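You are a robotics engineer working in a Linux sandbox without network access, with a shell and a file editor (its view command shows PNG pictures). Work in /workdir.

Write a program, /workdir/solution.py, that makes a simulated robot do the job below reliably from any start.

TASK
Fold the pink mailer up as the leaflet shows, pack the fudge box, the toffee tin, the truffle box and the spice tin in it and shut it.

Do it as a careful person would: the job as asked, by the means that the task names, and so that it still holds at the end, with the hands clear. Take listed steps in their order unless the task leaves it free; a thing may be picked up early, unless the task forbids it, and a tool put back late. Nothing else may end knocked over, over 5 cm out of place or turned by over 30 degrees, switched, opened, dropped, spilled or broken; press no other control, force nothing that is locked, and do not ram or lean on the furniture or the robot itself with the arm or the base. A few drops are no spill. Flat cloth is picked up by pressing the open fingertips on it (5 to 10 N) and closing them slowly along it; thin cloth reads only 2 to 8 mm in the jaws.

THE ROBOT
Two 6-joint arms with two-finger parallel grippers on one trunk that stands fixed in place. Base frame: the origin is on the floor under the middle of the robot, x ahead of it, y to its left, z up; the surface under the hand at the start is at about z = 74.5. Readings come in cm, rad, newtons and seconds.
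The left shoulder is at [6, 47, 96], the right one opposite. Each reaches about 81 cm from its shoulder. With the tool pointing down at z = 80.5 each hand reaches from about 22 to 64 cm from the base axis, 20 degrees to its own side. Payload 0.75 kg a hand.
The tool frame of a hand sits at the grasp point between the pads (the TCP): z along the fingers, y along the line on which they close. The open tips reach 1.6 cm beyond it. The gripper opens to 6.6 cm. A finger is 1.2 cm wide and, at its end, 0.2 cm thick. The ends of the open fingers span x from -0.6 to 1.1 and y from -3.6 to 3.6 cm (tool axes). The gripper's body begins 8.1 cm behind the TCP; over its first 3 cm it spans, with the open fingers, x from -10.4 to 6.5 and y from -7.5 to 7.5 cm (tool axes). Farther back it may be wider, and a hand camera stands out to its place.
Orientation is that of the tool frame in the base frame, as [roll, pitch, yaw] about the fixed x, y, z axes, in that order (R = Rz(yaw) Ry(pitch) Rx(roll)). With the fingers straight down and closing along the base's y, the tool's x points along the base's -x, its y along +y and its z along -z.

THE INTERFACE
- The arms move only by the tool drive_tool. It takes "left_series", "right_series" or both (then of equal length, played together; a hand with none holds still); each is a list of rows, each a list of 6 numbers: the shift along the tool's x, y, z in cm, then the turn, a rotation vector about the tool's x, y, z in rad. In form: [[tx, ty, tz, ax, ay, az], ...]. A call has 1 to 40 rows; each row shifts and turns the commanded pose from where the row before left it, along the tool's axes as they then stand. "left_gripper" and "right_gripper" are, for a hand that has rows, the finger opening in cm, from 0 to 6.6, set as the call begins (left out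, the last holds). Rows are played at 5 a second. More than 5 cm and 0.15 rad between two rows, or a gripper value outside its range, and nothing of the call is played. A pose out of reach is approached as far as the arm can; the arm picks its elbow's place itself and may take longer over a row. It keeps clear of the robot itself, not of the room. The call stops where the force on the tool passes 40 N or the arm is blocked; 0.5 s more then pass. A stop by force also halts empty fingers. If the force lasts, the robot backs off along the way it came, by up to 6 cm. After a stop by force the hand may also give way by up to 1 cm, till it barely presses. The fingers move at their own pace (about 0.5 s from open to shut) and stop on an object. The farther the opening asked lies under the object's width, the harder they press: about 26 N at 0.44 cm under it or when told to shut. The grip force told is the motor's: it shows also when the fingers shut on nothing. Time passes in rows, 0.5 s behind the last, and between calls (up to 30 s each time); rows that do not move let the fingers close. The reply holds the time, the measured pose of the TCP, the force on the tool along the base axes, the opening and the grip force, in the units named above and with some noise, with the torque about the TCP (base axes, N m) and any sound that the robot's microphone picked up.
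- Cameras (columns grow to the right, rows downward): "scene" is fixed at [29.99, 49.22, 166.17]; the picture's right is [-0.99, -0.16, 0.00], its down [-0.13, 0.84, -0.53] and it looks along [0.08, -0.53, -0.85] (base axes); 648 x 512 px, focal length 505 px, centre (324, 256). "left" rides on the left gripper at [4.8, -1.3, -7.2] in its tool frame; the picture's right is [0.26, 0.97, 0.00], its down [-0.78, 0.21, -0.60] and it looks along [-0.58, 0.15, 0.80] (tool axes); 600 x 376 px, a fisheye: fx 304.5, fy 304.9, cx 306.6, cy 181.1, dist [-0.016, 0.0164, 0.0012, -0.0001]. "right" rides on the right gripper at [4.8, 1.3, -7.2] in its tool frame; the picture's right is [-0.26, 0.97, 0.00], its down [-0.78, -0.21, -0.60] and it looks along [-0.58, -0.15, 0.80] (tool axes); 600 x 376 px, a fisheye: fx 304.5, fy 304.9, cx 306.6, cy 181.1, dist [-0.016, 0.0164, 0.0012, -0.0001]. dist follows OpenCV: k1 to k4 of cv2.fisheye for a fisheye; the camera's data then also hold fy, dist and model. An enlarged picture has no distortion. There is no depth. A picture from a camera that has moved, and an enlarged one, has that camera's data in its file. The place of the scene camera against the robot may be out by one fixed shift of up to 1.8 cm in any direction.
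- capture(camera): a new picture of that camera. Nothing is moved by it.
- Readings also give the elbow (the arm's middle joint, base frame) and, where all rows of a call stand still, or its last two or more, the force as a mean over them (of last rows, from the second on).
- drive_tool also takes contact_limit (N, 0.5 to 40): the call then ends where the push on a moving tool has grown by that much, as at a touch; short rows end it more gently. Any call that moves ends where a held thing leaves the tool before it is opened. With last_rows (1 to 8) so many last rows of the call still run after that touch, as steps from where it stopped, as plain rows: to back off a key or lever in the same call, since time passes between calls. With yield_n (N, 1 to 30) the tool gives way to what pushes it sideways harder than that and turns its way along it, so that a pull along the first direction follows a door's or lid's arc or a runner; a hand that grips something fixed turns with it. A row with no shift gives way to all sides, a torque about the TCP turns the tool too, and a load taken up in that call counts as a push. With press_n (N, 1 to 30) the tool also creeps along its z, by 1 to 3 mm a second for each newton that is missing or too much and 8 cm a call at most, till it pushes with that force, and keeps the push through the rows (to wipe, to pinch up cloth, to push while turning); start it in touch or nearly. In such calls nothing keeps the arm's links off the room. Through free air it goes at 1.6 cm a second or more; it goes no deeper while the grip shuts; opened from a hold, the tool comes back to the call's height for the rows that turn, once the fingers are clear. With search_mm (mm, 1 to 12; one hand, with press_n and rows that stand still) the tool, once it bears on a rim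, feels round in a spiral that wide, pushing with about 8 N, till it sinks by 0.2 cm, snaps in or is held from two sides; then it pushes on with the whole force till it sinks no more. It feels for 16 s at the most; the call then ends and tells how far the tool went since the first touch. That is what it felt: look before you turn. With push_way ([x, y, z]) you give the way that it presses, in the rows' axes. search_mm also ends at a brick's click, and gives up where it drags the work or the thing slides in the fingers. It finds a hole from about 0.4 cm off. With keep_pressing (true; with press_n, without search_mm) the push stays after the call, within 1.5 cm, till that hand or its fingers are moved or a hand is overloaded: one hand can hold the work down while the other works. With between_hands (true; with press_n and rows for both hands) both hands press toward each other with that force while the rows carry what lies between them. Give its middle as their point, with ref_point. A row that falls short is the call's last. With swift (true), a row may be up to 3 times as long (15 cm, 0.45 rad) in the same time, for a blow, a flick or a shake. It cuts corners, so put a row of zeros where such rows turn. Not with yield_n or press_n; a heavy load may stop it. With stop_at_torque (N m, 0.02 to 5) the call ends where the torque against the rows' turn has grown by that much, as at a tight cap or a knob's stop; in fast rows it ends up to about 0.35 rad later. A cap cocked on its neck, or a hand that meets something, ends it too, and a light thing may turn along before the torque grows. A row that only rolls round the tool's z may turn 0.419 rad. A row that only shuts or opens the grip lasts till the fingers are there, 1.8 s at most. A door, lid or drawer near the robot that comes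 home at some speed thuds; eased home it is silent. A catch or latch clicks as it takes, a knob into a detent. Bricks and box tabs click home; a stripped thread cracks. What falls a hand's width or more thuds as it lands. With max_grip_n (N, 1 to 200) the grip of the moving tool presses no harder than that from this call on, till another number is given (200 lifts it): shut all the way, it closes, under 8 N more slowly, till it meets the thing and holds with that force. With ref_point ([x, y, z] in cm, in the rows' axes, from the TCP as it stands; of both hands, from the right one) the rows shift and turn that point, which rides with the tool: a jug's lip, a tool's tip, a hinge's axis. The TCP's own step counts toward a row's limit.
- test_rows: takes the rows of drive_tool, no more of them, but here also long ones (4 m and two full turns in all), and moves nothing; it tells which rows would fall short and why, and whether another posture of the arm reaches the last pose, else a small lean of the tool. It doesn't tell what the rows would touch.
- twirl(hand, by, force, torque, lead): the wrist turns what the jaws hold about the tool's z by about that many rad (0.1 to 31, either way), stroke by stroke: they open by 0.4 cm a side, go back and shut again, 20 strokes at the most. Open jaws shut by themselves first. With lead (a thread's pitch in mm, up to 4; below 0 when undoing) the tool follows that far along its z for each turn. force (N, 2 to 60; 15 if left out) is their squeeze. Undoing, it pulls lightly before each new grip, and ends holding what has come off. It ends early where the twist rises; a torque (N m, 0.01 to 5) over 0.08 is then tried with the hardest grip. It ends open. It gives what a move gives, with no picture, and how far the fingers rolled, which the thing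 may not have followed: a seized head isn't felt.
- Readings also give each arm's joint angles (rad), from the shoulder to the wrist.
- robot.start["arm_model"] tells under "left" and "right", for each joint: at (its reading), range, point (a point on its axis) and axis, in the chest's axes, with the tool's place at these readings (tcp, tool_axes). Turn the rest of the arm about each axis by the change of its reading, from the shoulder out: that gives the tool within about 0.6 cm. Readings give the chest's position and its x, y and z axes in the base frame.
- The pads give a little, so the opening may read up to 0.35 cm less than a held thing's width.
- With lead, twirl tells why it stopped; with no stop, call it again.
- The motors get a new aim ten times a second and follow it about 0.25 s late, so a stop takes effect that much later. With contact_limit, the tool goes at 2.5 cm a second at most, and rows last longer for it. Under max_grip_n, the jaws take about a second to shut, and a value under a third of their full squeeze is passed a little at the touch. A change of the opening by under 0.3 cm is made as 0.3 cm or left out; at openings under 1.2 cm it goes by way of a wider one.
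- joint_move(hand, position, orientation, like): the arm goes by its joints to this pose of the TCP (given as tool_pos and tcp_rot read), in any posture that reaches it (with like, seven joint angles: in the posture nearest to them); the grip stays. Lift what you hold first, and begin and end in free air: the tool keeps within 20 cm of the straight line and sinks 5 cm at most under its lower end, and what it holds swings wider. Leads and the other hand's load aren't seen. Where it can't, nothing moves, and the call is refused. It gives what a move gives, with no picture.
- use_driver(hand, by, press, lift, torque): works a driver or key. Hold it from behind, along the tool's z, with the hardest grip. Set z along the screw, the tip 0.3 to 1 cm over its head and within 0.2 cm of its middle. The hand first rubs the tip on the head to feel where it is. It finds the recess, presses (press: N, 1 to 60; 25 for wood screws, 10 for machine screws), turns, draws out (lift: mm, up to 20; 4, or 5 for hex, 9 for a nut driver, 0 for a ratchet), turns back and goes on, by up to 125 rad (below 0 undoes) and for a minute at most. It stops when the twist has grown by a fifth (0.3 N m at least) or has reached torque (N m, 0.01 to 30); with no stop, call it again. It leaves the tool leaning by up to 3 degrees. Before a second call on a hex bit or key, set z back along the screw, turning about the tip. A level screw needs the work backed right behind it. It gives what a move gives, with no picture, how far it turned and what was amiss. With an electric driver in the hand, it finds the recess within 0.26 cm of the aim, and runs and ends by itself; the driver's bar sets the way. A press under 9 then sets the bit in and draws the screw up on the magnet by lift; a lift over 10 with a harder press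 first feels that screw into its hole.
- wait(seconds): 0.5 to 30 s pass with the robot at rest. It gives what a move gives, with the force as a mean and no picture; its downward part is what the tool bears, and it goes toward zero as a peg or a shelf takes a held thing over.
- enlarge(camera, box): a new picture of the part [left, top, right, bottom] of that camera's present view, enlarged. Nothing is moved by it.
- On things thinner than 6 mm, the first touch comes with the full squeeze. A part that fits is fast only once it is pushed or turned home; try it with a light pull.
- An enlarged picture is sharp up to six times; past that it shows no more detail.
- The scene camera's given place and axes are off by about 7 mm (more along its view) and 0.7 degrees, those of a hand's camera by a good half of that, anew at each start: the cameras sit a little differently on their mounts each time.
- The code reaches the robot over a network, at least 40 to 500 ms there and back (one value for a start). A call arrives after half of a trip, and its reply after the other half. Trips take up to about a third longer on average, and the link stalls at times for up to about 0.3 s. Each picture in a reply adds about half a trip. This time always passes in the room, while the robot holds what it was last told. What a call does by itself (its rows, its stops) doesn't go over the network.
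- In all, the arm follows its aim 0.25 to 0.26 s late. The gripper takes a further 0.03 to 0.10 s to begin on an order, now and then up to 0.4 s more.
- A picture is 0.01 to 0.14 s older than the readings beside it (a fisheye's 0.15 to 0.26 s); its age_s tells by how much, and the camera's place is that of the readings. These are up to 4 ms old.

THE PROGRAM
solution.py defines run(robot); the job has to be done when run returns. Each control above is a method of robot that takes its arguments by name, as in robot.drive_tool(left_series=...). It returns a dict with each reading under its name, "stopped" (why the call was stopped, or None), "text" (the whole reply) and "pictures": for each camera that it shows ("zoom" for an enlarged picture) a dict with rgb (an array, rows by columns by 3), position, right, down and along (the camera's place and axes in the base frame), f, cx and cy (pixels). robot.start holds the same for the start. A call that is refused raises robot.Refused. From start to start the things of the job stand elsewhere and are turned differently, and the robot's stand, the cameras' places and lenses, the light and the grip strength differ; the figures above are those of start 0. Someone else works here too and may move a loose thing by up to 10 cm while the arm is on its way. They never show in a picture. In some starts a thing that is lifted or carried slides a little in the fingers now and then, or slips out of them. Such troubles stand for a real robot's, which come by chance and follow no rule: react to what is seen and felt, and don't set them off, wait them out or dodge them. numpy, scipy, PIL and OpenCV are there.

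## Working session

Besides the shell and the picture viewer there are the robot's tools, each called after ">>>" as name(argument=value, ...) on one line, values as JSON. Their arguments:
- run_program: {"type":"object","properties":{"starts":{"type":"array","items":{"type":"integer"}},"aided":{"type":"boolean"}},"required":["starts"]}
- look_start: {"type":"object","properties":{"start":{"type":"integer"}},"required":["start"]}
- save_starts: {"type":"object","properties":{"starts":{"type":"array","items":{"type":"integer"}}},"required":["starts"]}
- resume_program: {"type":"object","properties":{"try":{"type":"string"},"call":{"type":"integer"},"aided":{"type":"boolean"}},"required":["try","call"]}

Start 0 reads:
clock: 0.0
left_tool_pos: [28.35, 6.15, 105.6]
left_tcp_rot: [3.13, -0.007, 3.141]
left_wrist_force: [0.3, -0.2, 0.1]
left_torque: [-0.02, -0.02, 0.03]
left_opening: 6.59
left_gripper_force: 0.2
left_joint angles: [1.07, 0.4, 0.0, 1.03, 0.002, 1.726, 1.07]
left_elbow: [14.19, 32.0, 121.3]
right_tool_pos: [42.97, -27.78, 102.51]
right_tcp_rot: [-3.137, -0.011, -3.14]
right_wrist_force: [0.4, 0.5, -1.3]
right_torque: [0.01, -0.01, 0.01]
right_opening: 6.59
right_gripper_force: 0.2
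right_joint angles: [0.478, 0.206, 0.0, 1.419, 0.002, 1.529, 0.475]
right_elbow: [16.6, -41.5, 124.1]
chest position: [-0.01, 0.01, 96.0]
chest axes: [[1.0, 0.0, 0.0], [0.0, 1.0, 0.0], [0.0, 0.0, 1.0]]
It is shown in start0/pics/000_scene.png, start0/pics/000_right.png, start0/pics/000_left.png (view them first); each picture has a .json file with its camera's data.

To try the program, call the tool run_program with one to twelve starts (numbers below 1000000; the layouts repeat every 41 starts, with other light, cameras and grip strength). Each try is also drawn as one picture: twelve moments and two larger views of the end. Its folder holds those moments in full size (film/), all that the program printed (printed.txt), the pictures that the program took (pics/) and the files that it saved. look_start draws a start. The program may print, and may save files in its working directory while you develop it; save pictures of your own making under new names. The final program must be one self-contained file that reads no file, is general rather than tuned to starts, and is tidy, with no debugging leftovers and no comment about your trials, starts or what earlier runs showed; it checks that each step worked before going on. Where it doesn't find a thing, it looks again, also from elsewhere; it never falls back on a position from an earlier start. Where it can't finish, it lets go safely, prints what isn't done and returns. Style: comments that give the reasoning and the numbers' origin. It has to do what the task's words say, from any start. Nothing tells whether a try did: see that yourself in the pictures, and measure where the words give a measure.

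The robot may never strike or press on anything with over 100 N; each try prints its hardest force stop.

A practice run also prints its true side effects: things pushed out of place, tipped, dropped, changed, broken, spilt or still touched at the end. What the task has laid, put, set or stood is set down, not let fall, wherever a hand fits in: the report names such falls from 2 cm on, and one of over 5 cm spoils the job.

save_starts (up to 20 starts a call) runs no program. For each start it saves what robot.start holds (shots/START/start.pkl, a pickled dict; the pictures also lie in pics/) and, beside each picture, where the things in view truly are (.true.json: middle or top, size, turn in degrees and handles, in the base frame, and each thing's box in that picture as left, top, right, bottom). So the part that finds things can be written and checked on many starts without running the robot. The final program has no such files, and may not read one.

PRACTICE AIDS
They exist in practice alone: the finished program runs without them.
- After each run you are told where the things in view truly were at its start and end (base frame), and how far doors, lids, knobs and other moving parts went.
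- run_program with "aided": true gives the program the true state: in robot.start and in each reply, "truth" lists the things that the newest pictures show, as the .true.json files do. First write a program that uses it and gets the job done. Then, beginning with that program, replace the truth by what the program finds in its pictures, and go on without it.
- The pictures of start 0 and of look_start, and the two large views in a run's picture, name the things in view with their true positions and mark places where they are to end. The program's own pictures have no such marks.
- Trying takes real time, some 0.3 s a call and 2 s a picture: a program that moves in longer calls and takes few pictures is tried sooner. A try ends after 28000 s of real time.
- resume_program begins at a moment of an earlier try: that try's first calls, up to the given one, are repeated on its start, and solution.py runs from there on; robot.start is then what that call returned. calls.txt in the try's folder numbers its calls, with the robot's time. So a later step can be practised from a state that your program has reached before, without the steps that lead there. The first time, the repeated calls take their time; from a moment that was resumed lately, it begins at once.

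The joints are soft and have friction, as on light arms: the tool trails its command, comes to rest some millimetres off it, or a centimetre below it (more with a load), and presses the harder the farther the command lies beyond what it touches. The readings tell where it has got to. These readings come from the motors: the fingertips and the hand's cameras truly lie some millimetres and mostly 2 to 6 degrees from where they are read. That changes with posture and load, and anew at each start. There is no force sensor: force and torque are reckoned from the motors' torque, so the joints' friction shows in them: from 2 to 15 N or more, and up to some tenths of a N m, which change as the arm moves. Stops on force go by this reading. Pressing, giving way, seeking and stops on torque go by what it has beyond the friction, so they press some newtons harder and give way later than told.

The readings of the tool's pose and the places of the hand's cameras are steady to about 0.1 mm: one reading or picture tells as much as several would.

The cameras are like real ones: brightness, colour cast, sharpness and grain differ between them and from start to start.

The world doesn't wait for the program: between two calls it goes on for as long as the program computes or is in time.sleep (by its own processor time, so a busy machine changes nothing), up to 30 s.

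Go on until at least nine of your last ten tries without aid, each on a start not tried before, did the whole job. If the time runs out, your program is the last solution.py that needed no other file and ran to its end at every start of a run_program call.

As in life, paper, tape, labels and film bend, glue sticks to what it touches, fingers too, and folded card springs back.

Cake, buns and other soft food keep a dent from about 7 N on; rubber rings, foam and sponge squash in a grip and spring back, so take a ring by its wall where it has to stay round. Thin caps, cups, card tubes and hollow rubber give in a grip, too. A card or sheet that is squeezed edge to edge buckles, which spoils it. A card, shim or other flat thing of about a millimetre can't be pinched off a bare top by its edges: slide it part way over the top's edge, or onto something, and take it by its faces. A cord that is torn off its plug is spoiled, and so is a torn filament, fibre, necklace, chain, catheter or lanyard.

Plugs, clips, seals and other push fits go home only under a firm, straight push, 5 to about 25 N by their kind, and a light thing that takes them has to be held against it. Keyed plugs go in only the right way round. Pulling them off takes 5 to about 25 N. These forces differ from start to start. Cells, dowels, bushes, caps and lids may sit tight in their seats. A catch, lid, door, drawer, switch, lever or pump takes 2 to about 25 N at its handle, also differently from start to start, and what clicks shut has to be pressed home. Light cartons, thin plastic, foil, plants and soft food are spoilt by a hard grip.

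```bash
cd /workdir; ls -laR . | head -50; cat start0/pics/*.json; nproc; free -g; python3 -V
```

```text
.:
total 16
drwxr-xr-x  4 agent agent 4096 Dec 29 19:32 .
drwxr-xr-x 22 root  root  4096 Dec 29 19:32 ..
drwxr-xr-x  2 agent agent 4096 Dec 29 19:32 pics
drwxr-xr-x  3 agent agent 4096 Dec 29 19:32 start0

./pics:
total 8
drwxr-xr-x 2 agent agent 4096 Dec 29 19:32 .
drwxr-xr-x 4 agent agent 4096 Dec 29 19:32 ..

./start0:
total 12
drwxr-xr-x 3 agent agent 4096 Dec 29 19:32 .
drwxr-xr-x 4 agent agent 4096 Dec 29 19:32 ..
drwxr-xr-x 2 agent agent 4096 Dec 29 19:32 pics

./start0/pics:
total 1108
drwxr-xr-x 2 agent agent   4096 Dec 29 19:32 .
drwxr-xr-x 3 agent agent   4096 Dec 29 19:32 ..
-rw-r--r-- 1 agent agent    271 Jan  1  1970 000_left.json
-rw-r--r-- 1 agent agent 318083 Jan  1  1970 000_left.png
-rw-r--r-- 1 agent agent    274 Jan  1  1970 000_right.json
-rw-r--r-- 1 agent agent 282643 Jan  1  1970 000_right.png
-rw-r--r-- 1 agent agent    196 Jan  1  1970 000_scene.json
-rw-r--r-- 1 agent agent 504583 Jan  1  1970 000_scene.png
{"position": [23.57, 4.85, 112.91], "right": [-0.2549, 0.9669, 0.0143], "down": [0.7813, 0.1972, 0.5922], "along": [0.5698, 0.1622, -0.8056], "f": 304.5, "cx": 306.6, "cy": 181.1, "fy": 304.9, "dist": [-0.016, 0.0164, 0.0012, -0.0001], "model": "fisheye", "age_s": 0.212}{"position": [38.12, -26.61, 109.98], "right": [0.2548, 0.9669, -0.0069], "down": [0.7839, -0.2024, 0.5871], "along": [0.5663, -0.155, -0.8096], "f": 304.5, "cx": 306.6, "cy": 181.1, "fy": 304.9, "dist": [-0.016, 0.0164, 0.0012, -0.0001], "model": "fisheye", "age_s": 0.207}{"position": [29.99, 49.22, 166.17], "right": [-0.9875, -0.1578, 0.0], "down": [-0.1335, 0.8354, -0.5332], "along": [0.0841, -0.5266, -0.846], "f": 504.9, "cx": 324.0, "cy": 256.0, "age_s": 0.032}2
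               total        used        free      shared  buff/cache   available
Mem:               3           0           3           0           0           3
Swap:              0           0           0
Python 3.13.15
```

View /workdir/start0/pics/000_scene.png

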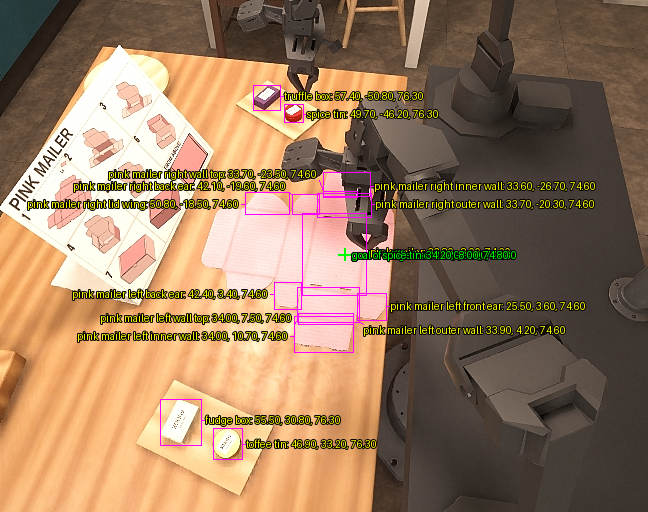

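View /workdir/start0/pics/000_right.png

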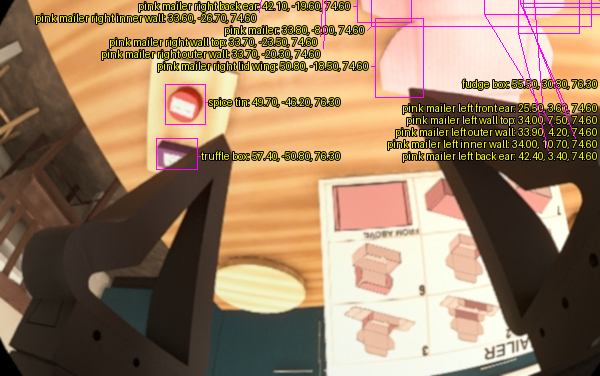

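View /workdir/start0/pics/000_left.png

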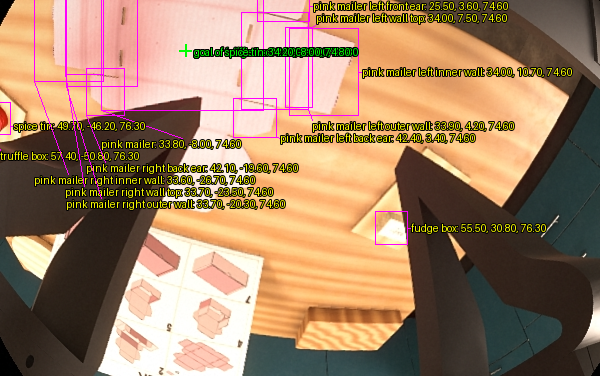

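>>> save_starts(starts=[0,1,2,3,4,5,6,7,8,9,10,11,12,13,14,15,16,17,18,19])

```text
shots/0: start.pkl, pics/000_scene.true.json, pics/000_right.true.json, pics/000_left.true.json
shots/1: start.pkl, pics/000_scene.true.json, pics/000_right.true.json, pics/000_left.true.json
shots/2: start.pkl, pics/000_scene.true.json, pics/000_right.true.json, pics/000_left.true.json
shots/3: start.pkl, pics/000_scene.true.json, pics/000_right.true.json, pics/000_left.true.json
shots/4: start.pkl, pics/000_scene.true.json, pics/000_right.true.json, pics/000_left.true.json
shots/5: start.pkl, pics/000_scene.true.json, pics/000_right.true.json, pics/000_left.true.json
shots/6: start.pkl, pics/000_scene.true.json, pics/000_right.true.json, pics/000_left.true.json
shots/7: start.pkl, pics/000_scene.true.json, pics/000_right.true.json, pics/000_left.true.json
shots/8: start.pkl, pics/000_scene.true.json, pics/000_right.true.json, pics/000_left.true.json
shots/9: start.pkl, pics/000_scene.true.json, pics/000_right.true.json, pics/000_left.true.json
shots/10: start.pkl, pics/000_scene.true.json, pics/000_right.true.json, pics/000_left.true.json
shots/11: start.pkl, pics/000_scene.true.json, pics/000_right.true.json, pics/000_left.true.json
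shots/12: start.pkl, pics/000_scene.true.json, pics/000_right.true.json, pics/000_left.true.json
shots/13: start.pkl, pics/000_scene.true.json, pics/000_right.true.json, pics/000_left.true.json
shots/14: start.pkl, pics/000_scene.true.json, pics/000_right.true.json, pics/000_left.true.json
shots/15: start.pkl, pics/000_scene.true.json, pics/000_right.true.json, pics/000_left.true.json
shots/16: start.pkl, pics/000_scene.true.json, pics/000_right.true.json, pics/000_left.true.json
shots/17: start.pkl, pics/000_scene.true.json, pics/000_right.true.json, pics/000_left.true.json
shots/18: start.pkl, pics/000_scene.true.json, pics/000_right.true.json, pics/000_left.true.json
shots/19: start.pkl, pics/000_scene.true.json, pics/000_right.true.json, pics/000_left.true.json
```

```bash
cd /workdir; ls -R shots | head -40; cat shots/0/pics/*scene.true.json
```

```text
shots:
0
1
10
11
12
13
14
15
16
17
18
19
2
3
4
5
6
7
8
9

shots/0:
pics
start.pkl

shots/0/pics:
000_left.json
000_left.png
000_left.true.json
000_right.json
000_right.png
000_right.true.json
000_scene.json
000_scene.png
000_scene.true.json

shots/1:
pics
start.pkl
{"time_s": 0.0, "things": [{"name": "pink mailer", "centre": [33.8, -8.0, 74.6], "size": [18.6, 11.3, 0.3], "yaw": -91.0, "tilt": 0, "foot_top_z": [74.5, 74.8], "box": [302, 213, 366, 295]}, {"name": "fudge box", "centre": [55.5, 30.8, 76.3], "size": [6.2, 4.0, 2.0], "yaw": 78.0, "tilt": 0, "foot_top_z": [75.3, 77.3], "box": [160, 399, 201, 445]}, {"name": "pink mailer inside", "top": [34.2, -8.0, 74.8], "size": [14.2, 8.6], "yaw": -91.0}, {"name": "toffee tin", "centre": [46.9, 33.2, 76.3], "size": [4.6, 4.6, 2.0], "yaw": 67.0, "tilt": 0, "foot_top_z": [75.3, 77.3], "box": [213, 428, 242, 459]}, {"name": "truffle box", "centre": [57.4, -50.8, 76.3], "size":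 [6.6, 3.6, 2.1], "yaw": 63.0, "tilt": 0, "foot_top_z": [75.3, 77.4], "box": [253, 85, 280, 110]}, {"name": "spice tin", "centre": [49.7, -46.2, 76.3], "size": [4.6, 4.6, 2.0], "yaw": 52.0, "tilt": 0, "foot_top_z": [75.3, 77.3], "box": [284, 104, 303, 122]}, {"name": "pink mailer right back ear", "centre": [42.1, -19.6, 74.6], "handles": [[41.7, -21.5, 74.6]], "moves": "turns", "axis": [-1.0, 0.01, 0.0], "pivot": [42.4, -17.1, 74.6], "now": 0.0, "shut_open": [90.0, 0.0], "box": [292, 194, 319, 214]}, {"name": "pink mailer right inner wall", "centre": [33.6, -26.7, 74.6], "handles": [[33.6, -28.7, 74.6]], "moves": "turns", "axis": [-1.0, 0.01, 0.0], "pivot": [33.7, -23.8, 74.6], "now": 0.0, "shut_open": [90.0, 0.0], "box": [323, 172, 370, 196]}, {"name": "pink mailer right wall top", "centre": [33.7, -23.5, 74.6], "moves": "turns", "axis": [-1.0, 0.01, 0.0], "pivot": [33.7, -23.1, 74.6], "now": 0.0, "shut_open": [90.0, 0.0], "box": [323, 191, 357, 197]}, {"name": "pink mailer right outer wall", "centre": [33.7, -20.3, 74.6], "moves": "turns", "axis": [-1.0, 0.01, 0.0], "pivot": [33.7, -17.3, 74.6], "now": -0.0, "shut_open": [90.0, 0.0], "box": [317, 193, 371, 217]}, {"name": "pink mailer right lid wing", "centre": [50.8, -18.5, 74.6], "handles": [[51.9, -20.5, 74.6]], "moves": "turns", "axis": [-1.0, 0.01, 0.0], "pivot": [50.5, -16.4, 74.6], "now": 0.0, "shut_open": [90.0, 0.0], "box": [245, 192, 289, 214]}, {"name": "pink mailer left front ear", "centre": [25.5, 3.6, 74.6], "handles": [[25.9, 5.5, 74.6]], "moves": "turns", "axis": [1.0, -0.01, 0.0], "pivot": [25.3, 1.1, 74.6], "now": -0.0, "shut_open": [90.0, 0.0], "box": [357, 293, 386, 320]}, {"name": "pink mailer left wall top", "centre": [34.0, 7.5, 74.6], "moves": "turns", "axis": [1.0, -0.01, 0.0], "pivot": [34.0,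 7.1, 74.6], "now": 0.0, "shut_open": [90.0, 0.0], "box": [298, 313, 353, 324]}, {"name": "pink mailer left outer wall", "centre": [33.9, 4.2, 74.6], "moves": "turns", "axis": [1.0, -0.01, 0.0], "pivot": [33.9, 1.3, 74.6], "now": -0.0, "shut_open": [90.0, 0.0], "box": [297, 287, 359, 322]}, {"name": "pink mailer left inner wall", "centre": [34.0, 10.7, 74.6], "handles": [[34.0, 12.7, 74.6]], "moves": "turns", "axis": [1.0, -0.01, 0.0], "pivot": [34.0, 7.8, 74.6], "now": 0.0, "shut_open": [90.0, 0.0], "box": [294, 316, 353, 352]}, {"name": "pink mailer left back ear", "centre": [42.4, 3.4, 74.6], "handles": [[42.0, 5.4, 74.6]], "moves": "turns", "axis": [1.0, -0.01, 0.0], "pivot": [42.5, 0.9, 74.6], "now": 0.0, "shut_open": [90.0, 0.0], "box": [274, 282, 301, 309]}]}
```

```bash
cd /workdir; python3 - <<'E'
import pickle, json
s=pickle.load(open('shots/0/start.pkl','rb'))
for k,v in s.items():
    if k=='pictures': print({c:{a:(b if a!='rgb' else b.shape) for a,b in p.items()} for c,p in v.items()})
    else: print(k,':',v)
for i in range(20):
    T={}
    for c in ('scene','left','right'):
        for t in json.load(open(f'shots/{i}/pics/000_{c}.true.json'))['things']:
            T[t['name']]=t
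    print(i)
    for n,t in T.items():
        if 'size' in t: print('   ',n,t.get('centre',t.get('top')),t['size'],t['yaw'])
E
python3 - <<'E'
import cv2, numpy as np
ims=[cv2.imread(f'/workdir/shots/{i}/pics/000_scene.png') for i in range(20)]
for k in range(0,20,6):
    s=ims[k:k+6]
    while len(s)<6: s.append(np.zeros_like(ims[0]))
    cv2.imwrite(f'/workdir/pics/m{k}.png',np.vstack([np.hstack(s[:3]),np.hstack(s[3:])]))
E
```

```text
stopped : None
text : clock: 0.0
left_tool_pos: [28.35, 6.15, 105.6]
left_tcp_rot: [3.13, -0.007, 3.141]
left_wrist_force: [0.3, -0.2, 0.1]
left_torque: [-0.02, -0.02, 0.03]
left_opening: 6.59
left_gripper_force: 0.2
left_joint angles: [1.07, 0.4, 0.0, 1.03, 0.002, 1.726, 1.07]
left_elbow: [14.19, 32.0, 121.3]
right_tool_pos: [42.97, -27.78, 102.51]
right_tcp_rot: [-3.137, -0.011, -3.14]
right_wrist_force: [0.4, 0.5, -1.3]
right_torque: [0.01, -0.01, 0.01]
right_opening: 6.59
right_gripper_force: 0.2
right_joint angles: [0.478, 0.206, 0.0, 1.419, 0.002, 1.529, 0.475]
right_elbow: [16.6, -41.5, 124.1]
chest position: [-0.01, 0.01, 96.0]
chest axes: [[1.0, 0.0, 0.0], [0.0, 1.0, 0.0], [0.0, 0.0, 1.0]]
clock : 0.0
left_tool_pos : [28.35, 6.15, 105.6]
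left_tcp_rot : [3.13, -0.007, 3.141]
left_wrist_force : [0.3, -0.2, 0.1]
left_torque : [-0.02, -0.02, 0.03]
left_opening : 6.59
left_gripper_force : 0.2
left_joint angles : [1.07, 0.4, 0.0, 1.03, 0.002, 1.726, 1.07]
left_elbow : [14.19, 32.0, 121.3]
right_tool_pos : [42.97, -27.78, 102.51]
right_tcp_rot : [-3.137, -0.011, -3.14]
right_wrist_force : [0.4, 0.5, -1.3]
right_torque : [0.01, -0.01, 0.01]
right_opening : 6.59
right_gripper_force : 0.2
right_joint angles : [0.478, 0.206, 0.0, 1.419, 0.002, 1.529, 0.475]
right_elbow : [16.6, -41.5, 124.1]
chest position : [-0.01, 0.01, 96.0]
chest axes : [[1.0, 0.0, 0.0], [0.0, 1.0, 0.0], [0.0, 0.0, 1.0]]
{'scene': {'position': array([ 29.99,  49.22, 166.17]), 'right': array([-0.9875, -0.1578,  0.    ]), 'down': array([-0.1335,  0.8354, -0.5332]), 'along': array([ 0.0841, -0.5266, -0.846 ]), 'f': 504.9, 'cx': 324.0, 'cy': 256.0, 'age_s': 0.032, 'rgb': (512, 648, 3)}, 'right': {'position': array([ 38.12, -26.61, 109.98]), 'right': array([ 0.2548,  0.9669, -0.0069]), 'down': array([ 0.7839, -0.2024,  0.5871]), 'along': array([ 0.5663, -0.155 , -0.8096]), 'f': 304.5, 'cx': 306.6, 'cy': 181.1, 'fy': 304.9, 'dist': array([-0.016 ,  0.0164,  0.0012, -0.0001]), 'model': 'fisheye', 'age_s': 0.207, 'rgb': (376, 600, 3)}, 'left': {'position': array([ 23.57,   4.85, 112.91]), 'right': array([-0.2549,  0.9669,  0.0143]), 'down': array([0.7813, 0.1972, 0.5922]), 'along': array([ 0.5698,  0.1622, -0.8056]), 'f': 304.5, 'cx': 306.6, 'cy': 181.1, 'fy': 304.9, 'dist': array([-0.016 ,  0.0164,  0.0012, -0.0001]), 'model': 'fisheye', 'age_s': 0.212, 'rgb': (376, 600, 3)}}
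arm_model : {'left': {'at': [1.06971, 0.39916, 0.0, 1.03009, 0.00105, 1.72665, 1.06901], 'range': [[-3.05433, 3.05433], [-1.81514, 1.22173], [0.0, 0.0], [0.03491, 3.10669], [-3.05433, 3.05433], [-1.8326, 2.19911], [-3.05433, 3.05433]], 'point': [[6.0, 47.0, -4.8], [6.0, 47.0, 0.0], [6.0, 47.0, 0.0], [14.24, 31.96, 25.33], [23.75, 14.6, 28.15], [28.5, 5.91, 29.56], [28.42, 6.04, 19.08]], 'axis': [[0.0, 0.0, -1.0], [0.8771, 0.4804, 0.0], [0.0, 0.0, 0.0], [0.8771, 0.4804, 0.0], [-0.4756, 0.8683, -0.141], [0.8771, 0.4802, -0.0011], [0.0079, -0.0121, 0.9999]], 'slides': [False, False, False, False, False, False, False], 'tcp': [28.35, 6.15, 9.59], 'tool_axes': [[-1.0, 0.0, 0.0071], [0.0001, 0.9999, 0.0121], [-0.0071, 0.0121, -0.9999]]}, 'right': {'at': [0.47857, 0.20595, 0.0, 1.41965, 0.00157, 1.52891, 0.47543], 'range': [[-3.05433, 3.05433], [-1.81514, 1.22173], [0.0, 0.0], [0.03491, 3.10669], [-3.05433, 3.05433], [-1.8326, 2.19911], [-3.05433, 3.05433]], 'point': [[6.0, -47.0, -4.81], [6.0, -47.0, 0.0], [6.0, -47.0, 0.0], [16.62, -41.49, 28.15], [34.34, -32.29, 27.05], [43.21, -27.7, 26.51], [43.08, -27.74, 16.03]], 'axis': [[0.0, 0.0, 1.0], [-0.4605, 0.8876, 0.0], [0.0, 0.0, 0.0], [-0.4605, 0.8876, 0.0], [0.8863, 0.4598, -0.0547], [-0.4604, 0.8877, 0.0016], [-0.0121, -0.0044, -0.9999]], 'slides': [False, False, False, False, False, False, False], 'tcp': [42.97, -27.78, 6.53], 'tool_axes': [[-0.9999, -0.0022, 0.0113], [-0.0023, 1.0, -0.0044], [-0.0113, -0.0044, -0.9999]]}}
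0
    pink mailer [33.8, -8.0, 74.6] [18.6, 11.3, 0.3] -91.0
    fudge box [55.5, 30.8, 76.3] [6.2, 4.0, 2.0] 78.0
    pink mailer inside [34.2, -8.0, 74.8] [14.2, 8.6] -91.0
    toffee tin [46.9, 33.2, 76.3] [4.6, 4.6, 2.0] 67.0
    truffle box [57.4, -50.8, 76.3] [6.6, 3.6, 2.1] 63.0
    spice tin [49.7, -46.2, 76.3] [4.6, 4.6, 2.0] 52.0
1
    pink mailer [23.6, -9.5, 74.6] [18.6, 11.3, 0.3] -108.0
    fudge box [41.1, 28.0, 76.3] [6.2, 4.0, 2.0] 76.0
    pink mailer inside [24.0, -9.7, 74.8] [14.2, 8.6] -108.0
    toffee tin [32.5, 30.8, 76.3] [4.6, 4.6, 2.0] 65.0
    truffle box [42.6, -38.7, 76.3] [6.6, 3.6, 2.1] 98.0
    spice tin [33.6, -39.2, 76.3] [4.6, 4.6, 2.0] 87.0
2
    pink mailer [28.4, -8.3, 74.6] [18.6, 11.3, 0.3] -88.0
    fudge box [54.8, 22.1, 76.3] [6.2, 4.0, 2.0] 98.0
    pink mailer inside [28.8, -8.3, 74.8] [14.2, 8.6] -88.0
    toffee tin [45.8, 21.5, 76.3] [4.6, 4.6, 2.0] 87.0
    truffle box [47.7, -41.3, 76.3] [6.6, 3.6, 2.1] 151.0
    spice tin [42.8, -48.9, 76.3] [4.6, 4.6, 2.0] 140.0
    second sweets board [45.3, -45.1, 74.9] [12.0, 20.0, 0.8] 147.0
3
    pink mailer [35.2, 2.4, 74.6] [18.6, 11.3, 0.3] -105.0
    fudge box [58.0, 47.0, 76.3] [6.2, 4.0, 2.0] 155.0
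    pink mailer inside [35.6, 2.3, 74.8] [14.2, 8.6] -105.0
    toffee tin [53.7, 39.1, 76.3] [4.6, 4.6, 2.0] 144.0
    truffle box [47.5, -36.9, 76.3] [6.6, 3.6, 2.1] -50.0
    spice tin [54.8, -31.7, 76.3] [4.6, 4.6, 2.0] -61.0
4
    pink mailer [30.1, -4.8, 74.6] [18.6, 11.3, 0.3] -80.0
    fudge box [41.5, 29.6, 76.3] [6.2, 4.0, 2.0] -81.0
    pink mailer inside [30.5, -4.7, 74.8] [14.2, 8.6] -80.0
    toffee tin [50.4, 30.3, 76.3] [4.6, 4.6, 2.0] -92.0
    truffle box [49.1, -49.2, 76.3] [6.6, 3.6, 2.1] 33.0
    spice tin [44.7, -41.4, 76.3] [4.6, 4.6, 2.0] 22.0
5
    pink mailer [33.4, -2.4, 74.6] [18.6, 11.3, 0.3] -93.0
    fudge box [41.5, 40.4, 76.3] [6.2, 4.0, 2.0] 143.0
    pink mailer inside [33.8, -2.4, 74.8] [14.2, 8.6] -93.0
    toffee tin [35.6, 33.6, 76.3] [4.6, 4.6, 2.0] 132.0
    truffle box [34.4, -45.9, 76.3] [6.6, 3.6, 2.1] 6.0
    spice tin [34.0, -36.9, 76.3] [4.6, 4.6, 2.0] -5.0
6
    pink mailer [34.4, -4.7, 74.6] [18.6, 11.3, 0.3] -98.0
    fudge box [45.0, 29.7, 76.3] [6.2, 4.0, 2.0] -71.0
    pink mailer inside [34.8, -4.8, 74.8] [14.2, 8.6] -98.0
    toffee tin [53.7, 32.0, 76.3] [4.6, 4.6, 2.0] -82.0
    truffle box [54.5, -45.3, 76.3] [6.6, 3.6, 2.1] 40.0
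    spice tin [49.2, -38.0, 76.3] [4.6, 4.6, 2.0] 29.0
7
    pink mailer [27.9, -13.7, 74.6] [18.6, 11.3, 0.3] -85.0
    fudge box [49.9, 16.1, 76.3] [6.2, 4.0, 2.0] -15.0
    pink mailer inside [28.3, -13.7, 74.8] [14.2, 8.6] -85.0
    toffee tin [52.9, 24.6, 76.3] [4.6, 4.6, 2.0] -26.0
    truffle box [34.6, -45.2, 76.3] [6.6, 3.6, 2.1] -108.0
    spice tin [42.9, -48.5, 76.3] [4.6, 4.6, 2.0] -119.0
8
    pink mailer [30.1, -9.0, 74.6] [18.6, 11.3, 0.3] -91.0
    fudge box [47.5, 28.4, 76.3] [6.2, 4.0, 2.0] 21.0
    pink mailer inside [30.5, -9.0, 74.8] [14.2, 8.6] -91.0
    toffee tin [44.9, 37.0, 76.3] [4.6, 4.6, 2.0] 10.0
    truffle box [52.7, -41.3, 76.3] [6.6, 3.6, 2.1] 113.0
    spice tin [44.2, -44.3, 76.3] [4.6, 4.6, 2.0] 102.0
9
    pink mailer [34.6, -11.1, 74.6] [18.6, 11.3, 0.3] -102.0
    fudge box [41.2, 34.3, 76.3] [6.2, 4.0, 2.0] 146.0
    pink mailer inside [35.0, -11.2, 74.8] [14.2, 8.6] -102.0
    toffee tin [35.6, 27.3, 76.3] [4.6, 4.6, 2.0] 135.0
    truffle box [51.2, -48.5, 76.3] [6.6, 3.6, 2.1] 105.0
    spice tin [42.4, -50.2, 76.3] [4.6, 4.6, 2.0] 94.0
10
    pink mailer [26.9, -6.7, 74.6] [18.6, 11.3, 0.3] -89.0
    fudge box [42.8, 26.6, 76.3] [6.2, 4.0, 2.0] 45.0
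    pink mailer inside [27.3, -6.7, 74.8] [14.2, 8.6] -89.0
    toffee tin [36.9, 33.4, 76.3] [4.6, 4.6, 2.0] 34.0
    truffle box [25.2, -38.0, 76.3] [6.6, 3.6, 2.1] -165.0
    spice tin [27.0, -46.8, 76.3] [4.6, 4.6, 2.0] -176.0
    first sweets board [39.8, 30.0, 74.9] [12.0, 20.0, 0.8] 41.0
11
    pink mailer [29.0, -7.1, 74.6] [18.6, 11.3, 0.3] -82.0
    fudge box [38.1, 31.6, 76.3] [6.2, 4.0, 2.0] 112.0
    pink mailer inside [29.4, -7.1, 74.8] [14.2, 8.6] -82.0
    toffee tin [29.5, 28.9, 76.3] [4.6, 4.6, 2.0] 101.0
    truffle box [54.9, -33.2, 76.3] [6.6, 3.6, 2.1] 134.0
    spice tin [47.9, -39.0, 76.3] [4.6, 4.6, 2.0] 123.0
12
    pink mailer [26.0, 0.0, 74.6] [18.6, 11.3, 0.3] -89.0
    fudge box [28.1, 47.3, 76.3] [6.2, 4.0, 2.0] -178.0
    pink mailer inside [26.4, 0.0, 74.8] [14.2, 8.6] -89.0
    toffee tin [27.8, 38.3, 76.3] [4.6, 4.6, 2.0] 171.0
    truffle box [35.9, -30.6, 76.3] [6.6, 3.6, 2.1] 111.0
    spice tin [27.3, -33.3, 76.3] [4.6, 4.6, 2.0] 100.0
13
    pink mailer [29.4, 2.1, 74.6] [18.6, 11.3, 0.3] -99.0
    fudge box [42.4, 38.9, 76.3] [6.2, 4.0, 2.0] -92.0
    pink mailer inside [29.8, 2.0, 74.8] [14.2, 8.6] -99.0
    toffee tin [51.4, 37.9, 76.3] [4.6, 4.6, 2.0] -103.0
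    truffle box [36.0, -30.4, 76.3] [6.6, 3.6, 2.1] 100.0
    spice tin [27.0, -31.3, 76.3] [4.6, 4.6, 2.0] 89.0
14
    pink mailer [23.6, 0.1, 74.6] [18.6, 11.3, 0.3] -94.0
    fudge box [32.9, 38.4, 76.3] [6.2, 4.0, 2.0] -143.0
    pink mailer inside [24.0, 0.0, 74.8] [14.2, 8.6] -94.0
    toffee tin [37.9, 30.9, 76.3] [4.6, 4.6, 2.0] -154.0
    truffle box [33.2, -40.8, 76.3] [6.6, 3.6, 2.1] -139.0
    spice tin [38.6, -48.0, 76.3] [4.6, 4.6, 2.0] -150.0
15
    pink mailer [23.7, -2.7, 74.6] [18.6, 11.3, 0.3] -87.0
    fudge box [31.3, 34.2, 76.3] [6.2, 4.0, 2.0] 156.0
    pink mailer inside [24.1, -2.7, 74.8] [14.2, 8.6] -87.0
    toffee tin [27.1, 26.3, 76.3] [4.6, 4.6, 2.0] 145.0
    truffle box [42.2, -45.5, 76.3] [6.6, 3.6, 2.1] 125.0
    spice tin [34.5, -50.2, 76.3] [4.6, 4.6, 2.0] 114.0
16
    pink mailer [31.5, 1.5, 74.6] [18.6, 11.3, 0.3] -91.0
    fudge box [49.9, 43.3, 76.3] [6.2, 4.0, 2.0] 174.0
    pink mailer inside [31.9, 1.5, 74.8] [14.2, 8.6] -91.0
    toffee tin [48.4, 34.5, 76.3] [4.6, 4.6, 2.0] 163.0
    truffle box [52.1, -31.4, 76.3] [6.6, 3.6, 2.1] 24.0
    spice tin [49.0, -22.9, 76.3] [4.6, 4.6, 2.0] 13.0
17
    pink mailer [29.1, 5.5, 74.6] [18.6, 11.3, 0.3] -90.0
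    fudge box [45.1, 36.4, 76.3] [6.2, 4.0, 2.0] 102.0
    pink mailer inside [29.5, 5.5, 74.8] [14.2, 8.6] -90.0
    toffee tin [36.2, 35.2, 76.3] [4.6, 4.6, 2.0] 91.0
    truffle box [38.6, -27.6, 76.3] [6.6, 3.6, 2.1] 168.0
    spice tin [36.1, -36.3, 76.3] [4.6, 4.6, 2.0] 157.0
    second sweets board [37.4, -32.0, 74.9] [12.0, 20.0, 0.8] 164.0
18
    pink mailer [29.4, -7.3, 74.6] [18.6, 11.3, 0.3] -76.0
    fudge box [36.3, 30.0, 76.3] [6.2, 4.0, 2.0] 14.0
    pink mailer inside [29.8, -7.2, 74.8] [14.2, 8.6] -76.0
    toffee tin [34.7, 38.8, 76.3] [4.6, 4.6, 2.0] 3.0
    truffle box [49.6, -41.1, 76.3] [6.6, 3.6, 2.1] 67.0
    spice tin [41.6, -37.0, 76.3] [4.6, 4.6, 2.0] 56.0
19
    pink mailer [23.0, 6.0, 74.6] [18.6, 11.3, 0.3] -94.0
    fudge box [41.4, 44.6, 76.3] [6.2, 4.0, 2.0] -100.0
    pink mailer inside [23.4, 6.0, 74.8] [14.2, 8.6] -94.0
    toffee tin [50.2, 42.4, 76.3] [4.6, 4.6, 2.0] -111.0
    truffle box [44.3, -33.9, 76.3] [6.6, 3.6, 2.1] 29.0
    spice tin [40.4, -25.8, 76.3] [4.6, 4.6, 2.0] 18.0
    first sweets board [45.8, 43.5, 74.9] [12.0, 20.0, 0.8] -104.0
```

View /workdir/pics/m0.png

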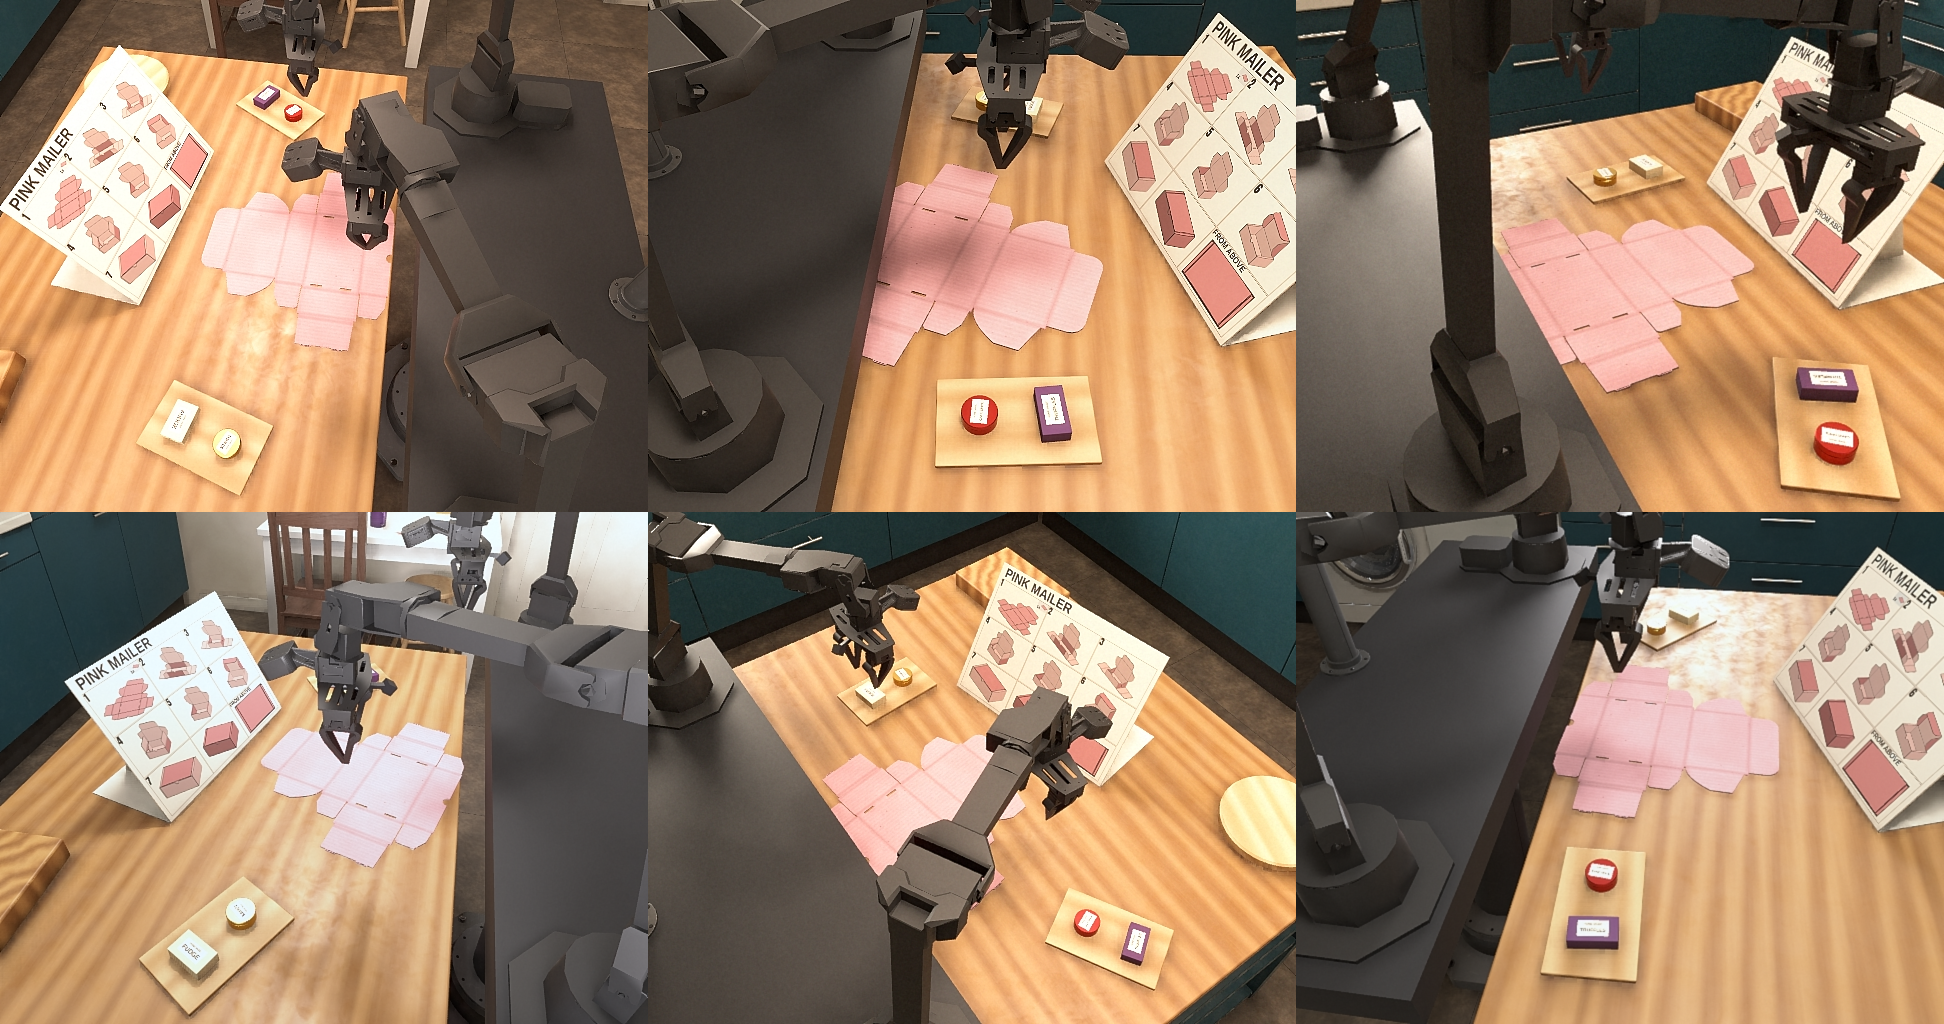

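```bash
cd /workdir; cat > solution.py <<'E'
import numpy as np, json
def run(robot):
    print(json.dumps(robot.start.get('truth'))[:6000])
    for box in ([450,0,648,200],[450,100,648,350],[200,150,470,380],[460,20,560,120],[540,70,648,180],[470,90,570,190],[520,130,620,230],[560,190,648,290],[450,130,550,230],[490,180,590,280]):
        r=robot.enlarge(camera='scene',box=box)
        print(r['text'][:500], {k:(v if k!='rgb' else v.shape) for k,v in r['pictures']['zoom'].items()})
    r=robot.drive_tool(left_series=[[0,0,0,0,0,0]]*2)
    print(r['text']); print(r.keys(), r['pictures'].keys())
    print(dir(robot))
E
```

```text
(no output)
```

>>> run_program(starts=[1], aided=true)

```text
start 1: the program ran to its end; ended at 4 s after 11 calls; force stops 0; side effects: none; picture: runs/002_start1/film.png
truly, at the start (base frame, cm): pink mailer middle [23.6, -9.5, 74.6], turned -108.0 degrees; fudge box middle [41.1, 28.0, 76.3], turned 76.0 degrees; pink mailer inside top [24.0, -9.7, 74.8], turned -108.0 degrees; toffee tin middle [32.5, 30.8, 76.3], turned 65.0 degrees; truffle box middle [42.6, -38.7, 76.3], turned 98.0 degrees; spice tin middle [33.6, -39.2, 76.3], turned 87.0 degrees; pink mailer left back ear middle [35.2, -1.3, 74.6], turned to 0.0 degrees (shut 90.0, open 0.0); pink mailer left inner wall middle [29.5, 8.2, 74.6], turned to 0.0 degrees (shut 90.0, open 0.0); pink mailer left wall top middle [28.5, 5.1, 74.6], turned to 0.0 degrees (shut 90.0, open 0.0); pink mailer left outer wall middle [27.5, 2.1, 74.6], turned to -0.0 degrees (shut 90.0, open 0.0); pink mailer left lid wing middle [43.1, -5.1, 74.6], turned to 0.0 degrees (shut 90.0, open 0.0); pink mailer left front ear middle [19.3, 4.0, 74.6], turned to -0.0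 degrees (shut 90.0, open 0.0); pink mailer back wall middle [31.8, -12.3, 74.6], turned to -0.0 degrees (shut 90.0, open 0.0); pink mailer right lid wing middle [36.5, -24.7, 74.6], turned to 0.0 degrees (shut 90.0, open 0.0); pink mailer lid middle [39.7, -14.9, 74.6], turned to -0.0 degrees (shut 90.0, open 0.0); pink mailer right back ear middle [28.0, -23.1, 74.6], turned to 0.0 degrees (shut 90.0, open 0.0)
truly, at the end (base frame, cm): pink mailer middle [23.6, -9.5, 74.6], turned -108.0 degrees; fudge box middle [41.1, 28.0, 76.3], turned 76.0 degrees; pink mailer inside top [24.0, -9.7, 74.8], turned -108.0 degrees; toffee tin middle [32.5, 30.8, 76.3], turned 65.0 degrees; truffle box middle [42.6, -38.7, 76.3], turned 98.0 degrees; spice tin middle [33.6, -39.2, 76.3], turned 87.0 degrees; pink mailer left back ear middle [35.2, -1.3, 74.6], turned to 0.0 degrees (shut 90.0, open 0.0); pink mailer left inner wall middle [29.5, 8.2, 74.6], turned to 0.0 degrees (shut 90.0, open 0.0); pink mailer left wall top middle [28.5, 5.1, 74.6], turned to 0.0 degrees (shut 90.0, open 0.0); pink mailer left outer wall middle [27.5, 2.1, 74.6], turned to -0.0 degrees (shut 90.0, open 0.0); pink mailer left lid wing middle [43.1, -5.1, 74.6], turned to 0.0 degrees (shut 90.0, open 0.0); pink mailer left front ear middle [19.3, 4.0, 74.6], turned to -0.0 degrees (shut 90.0, open 0.0); pink mailer back wall middle [31.8, -12.3, 74.6], turned to -0.0 degrees (shut 90.0, open 0.0); pink mailer right lid wing middle [36.5, -24.7, 74.6], turned to 0.0 degrees (shut 90.0, open 0.0); pink mailer lid middle [39.7, -14.9, 74.6], turned to -0.0 degrees (shut 90.0, open 0.0); pink mailer right back ear middle [28.0, -23.1, 74.6], turned to 0.0 degrees (shut 90.0, open 0.0)
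truly, parts that move: pink mailer left back ear turns from 90 (shut) to 0 (open) degrees: 0 at the start, 0 to 0 on the way, 0 at the end; pink mailer left inner wall turns from 90 (shut) to 0 (open) degrees: 0 at the start, 0 to 0 on the way, 0 at the end; pink mailer left wall top turns from 90 (shut) to 0 (open) degrees: 0 at the start, 0 to 0 on the way, 0 at the end; pink mailer left outer wall turns from 90 (shut) to 0 (open) degrees: -0 at the start, -0 to -0 on the way, -0 at the end; pink mailer left lid wing turns from 90 (shut) to 0 (open) degrees: 0 at the start, 0 to 0 on the way, 0 at the end; pink mailer left front ear turns from 90 (shut) to 0 (open) degrees: -0 at the start, -0 to -0 on the way, -0 at the end; pink mailer back wall turns from 90 (shut) to 0 (open) degrees: -0 at the start, -0 to -0 on the way, -0 at the end; pink mailer right lid wing turns from 90 (shut) to 0 (open) degrees: 0 at the start, 0 to 0 on the way, 0 at the end
 'along': array([-0.0309,  0.6922, -0.7211]), 'f': 3175.5, 'cx': -1010.9, 'cy': 337.9, 'age_s': 0.052, 'rgb': (512, 648, 3)}
5.12 times; it has an f, cx and cy of its own {'position': array([ 34.7 , -76.9 , 146.68]), 'right': array([0.999 , 0.0445, 0.    ]), 'down': array([ 0.0321, -0.7203, -0.6929]), 'along': array([-0.0309,  0.6922, -0.7211]), 'f': 3175.5, 'cx': -577.1, 'cy': 645.1, 'age_s': 0.048, 'rgb': (512, 648, 3)}
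5.12 times; it has an f, cx and cy of its own {'position': array([ 34.7 , -76.9 , 146.68]), 'right': array([0.999 , 0.0445, 0.    ]), 'down': array([ 0.0321, -0.7203, -0.6929]), 'along': array([-0.0309,  0.6922, -0.7211]), 'f': 3175.5, 'cx': -781.9, 'cy': 389.1, 'age_s': 0.082, 'rgb': (512, 648, 3)}
clock: 4.1
left_tool_pos: [35.29, 3.36, 98.54]
left_tcp_rot: [3.128, -0.007, 3.141]
left_wrist_force: [-3.7, 6.0, -2.1]
left_mean force: [-3.6, 5.68, -2.73]
left_torque: [-0.15, -0.03, 0.0]
left_opening: 6.6
left_gripper_force: 0.1
left_joint angles: [0.981, 0.653, 0.0, 0.841, -0.002, 1.663, 0.979]
left_elbow: [18.78, 27.9, 116.21]
right_tool_pos: [36.0, -21.42, 105.03]
right_tcp_rot: [-3.131, -0.005, -3.141]
right_wrist_force: [0.3, -0.3, 0.9]
right_mean force: [0.14, -0.03, 0.16]
right_torque: [0.08, 0.09, 0.0]
right_opening: 6.6
right_gripper_force: 0.1
right_joint angles: [0.709, 0.126, 0.0, 1.447, -0.003, 1.581, 0.707]
right_elbow: [13.3, -40.71, 124.99]
left joints allow a turn about the tool's z of: [4.014, -1.92]
chest position: [0.02, 0.01, 96.0]
chest axes: [[1.0, 0.0, 0.0], [0.0, 1.0, 0.0], [0.0, 0.0, 1.0]]
dict_keys(['stopped', 'text', 'clock', 'left_tool_pos', 'left_tcp_rot', 'left_wrist_force', 'left_mean force', 'left_torque', 'left_opening', 'left_gripper_force', 'left_joint angles', 'left_elbow', 'right_tool_pos', 'right_tcp_rot', 'right_wrist_force', 'right_mean force', 'right_torque', 'right_opening', 'right_gripper_force', 'right_joint angles', 'right_elbow', "left joints allow a turn about the tool's z of", 'chest position', 'chest axes', 'truth', 'pictures']) dict_keys([])
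['Refused', '__class__', '__delattr__', '__dict__', '__dir__', '__doc__', '__eq__', '__firstlineno__', '__format__', '__ge__', '__getattr__', '__getattribute__', '__getstate__', '__gt__', '__hash__', '__init__', '__init_subclass__', '__le__', '__lt__', '__module__', '__ne__', '__new__', '__reduce__', '__reduce_ex__', '__repr__', '__setattr__', '__sizeof__', '__static_attributes__', '__str__', '__subclasshook__', '__weakref__', '_answer', '_n', 'start']
```

```bash
cd /workdir; ls -R runs | head -80; cat runs/002_start1/calls.txt | head; python3 - <<'E'
import json
l=open('/workdir/runs/002_start1/printed.txt').readline()
print(l)
E
```

```text
runs:
002_start1

runs/002_start1:
calls.txt
film
film.png
pics
printed.txt
solution.py

runs/002_start1/film:
00_0s.png
01_0s.png
02_0s.png
03_0s.png
04_0s.png
05_0s.png
06_4s.png
07_4s.png
08_4s.png
09_4s.png
10_4s.png
11_4s.png

runs/002_start1/pics:
000_left.json
000_left.png
000_right.json
000_right.png
000_scene.json
000_scene.png
001_zoom.json
001_zoom.png
002_zoom.json
002_zoom.png
003_zoom.json
003_zoom.png
004_zoom.json
004_zoom.png
005_zoom.json
005_zoom.png
006_zoom.json
006_zoom.png
007_zoom.json
007_zoom.png
008_zoom.json
008_zoom.png
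009_zoom.json
009_zoom.png
010_zoom.json
010_zoom.png
1 0.1 s enlarge
2 0.4 s enlarge
3 0.7 s enlarge
4 1.0 s enlarge
5 1.4 s enlarge
6 1.7 s enlarge
7 1.9 s enlarge
8 2.2 s enlarge
9 2.6 s enlarge
10 2.9 s enlarge
[{"name": "pink mailer", "centre": [23.6, -9.5, 74.6], "size": [18.6, 11.3, 0.3], "yaw": -108.0, "tilt": 0, "foot_top_z": [74.5, 74.8]}, {"name": "fudge box", "centre": [41.1, 28.0, 76.3], "size": [6.2, 4.0, 2.0], "yaw": 76.0, "tilt": 0, "foot_top_z": [75.3, 77.3]}, {"name": "pink mailer inside", "top": [24.0, -9.7, 74.8], "size": [14.2, 8.6], "yaw": -108.0}, {"name": "toffee tin", "centre": [32.5, 30.8, 76.3], "size": [4.6, 4.6, 2.0], "yaw": 65.0, "tilt": 0, "foot_top_z": [75.3, 77.3]}, {"name": "truffle box", "centre": [42.6, -38.7, 76.3], "size": [6.6, 3.6, 2.1], "yaw": 98.0, "tilt": 0, "foot_top_z": [75.3, 77.4]}, {"name": "spice tin", "centre": [33.6, -39.2, 76.3], "size": [4.6, 4.6, 2.0], "yaw": 87.0, "tilt": 0, "foot_top_z": [75.3, 77.3]}, {"name": "pink mailer left back ear", "centre": [35.2, -1.3, 74.6], "handles": [[35.5, 0.7, 74.6]], "moves": "turns", "axis": [0.95, -0.32, 0.0], "pivot": [34.7, -3.7, 74.6], "now": 0.0, "shut_open": [90.0, 0.0]}, {"name": "pink mailer left inner wall", "centre": [29.5, 8.2, 74.6], "handles": [[30.2, 10.1, 74.6]], "moves": "turns", "axis": [0.95, -0.32, 0.0], "pivot": [28.6, 5.5, 74.6], "now": 0.0, "shut_open": [90.0, 0.0]}, {"name": "pink mailer left wall top", "centre": [28.5, 5.1, 74.6], "moves": "turns", "axis": [0.95, -0.32, 0.0], "pivot": [28.4, 4.8, 74.6], "now": 0.0, "shut_open": [90.0, 0.0]}, {"name": "pink mailer left outer wall", "centre": [27.5, 2.1, 74.6], "moves": "turns", "axis": [0.95, -0.32, 0.0], "pivot": [26.6, -0.7, 74.6], "now": -0.0, "shut_open": [90.0, 0.0]}, {"name": "pink mailer left lid wing",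 "centre": [43.1, -5.1, 74.6], "handles": [[44.8, -3.6, 74.6]], "moves": "turns", "axis": [0.95, -0.32, 0.0], "pivot": [42.1, -7.1, 74.6], "now": 0.0, "shut_open": [90.0, 0.0]}, {"name": "pink mailer left front ear", "centre": [19.3, 4.0, 74.6], "handles": [[20.3, 5.7, 74.6]], "moves": "turns", "axis": [0.95, -0.32, 0.0], "pivot": [18.3, 1.7, 74.6], "now": -0.0, "shut_open": [90.0, 0.0]}, {"name": "pink mailer back wall", "centre": [31.8, -12.3, 74.6], "moves": "turns", "axis": [-0.32, -0.95, 0.0], "pivot": [29.0, -11.3, 74.6], "now": -0.0, "shut_open": [90.0, 0.0]}, {"name": "pink mailer right lid wing", "centre": [36.5, -24.7, 74.6], "handles": [[37.0, -27.0, 74.6]], "moves": "turns", "axis": [-0.95, 0.32, 0.0], "pivot": [37.0, -22.6, 74.6], "now": 0.0, "shut_open": [90.0, 0.0]}, {"name": "pink mailer lid", "centre": [39.7, -14.9, 74.6], "moves": "turns", "axis": [-0.32, -0.95, 0.0], "pivot": [34.5, -13.2, 74.6], "now": -0.0, "shut_open": [90.0, 0.0]}, {"name": "pink mailer right back ear", "centre": [28.0, -23.1, 74.6], "handles": [[27.0, -24.8, 74.6]], "moves": "turns", "axis": [-0.95, 0.32, 0.0], "pivot": [29.0, -20.8, 74.6], "now": 0.0, "shut_open": [90.0, 0.0]}]
```

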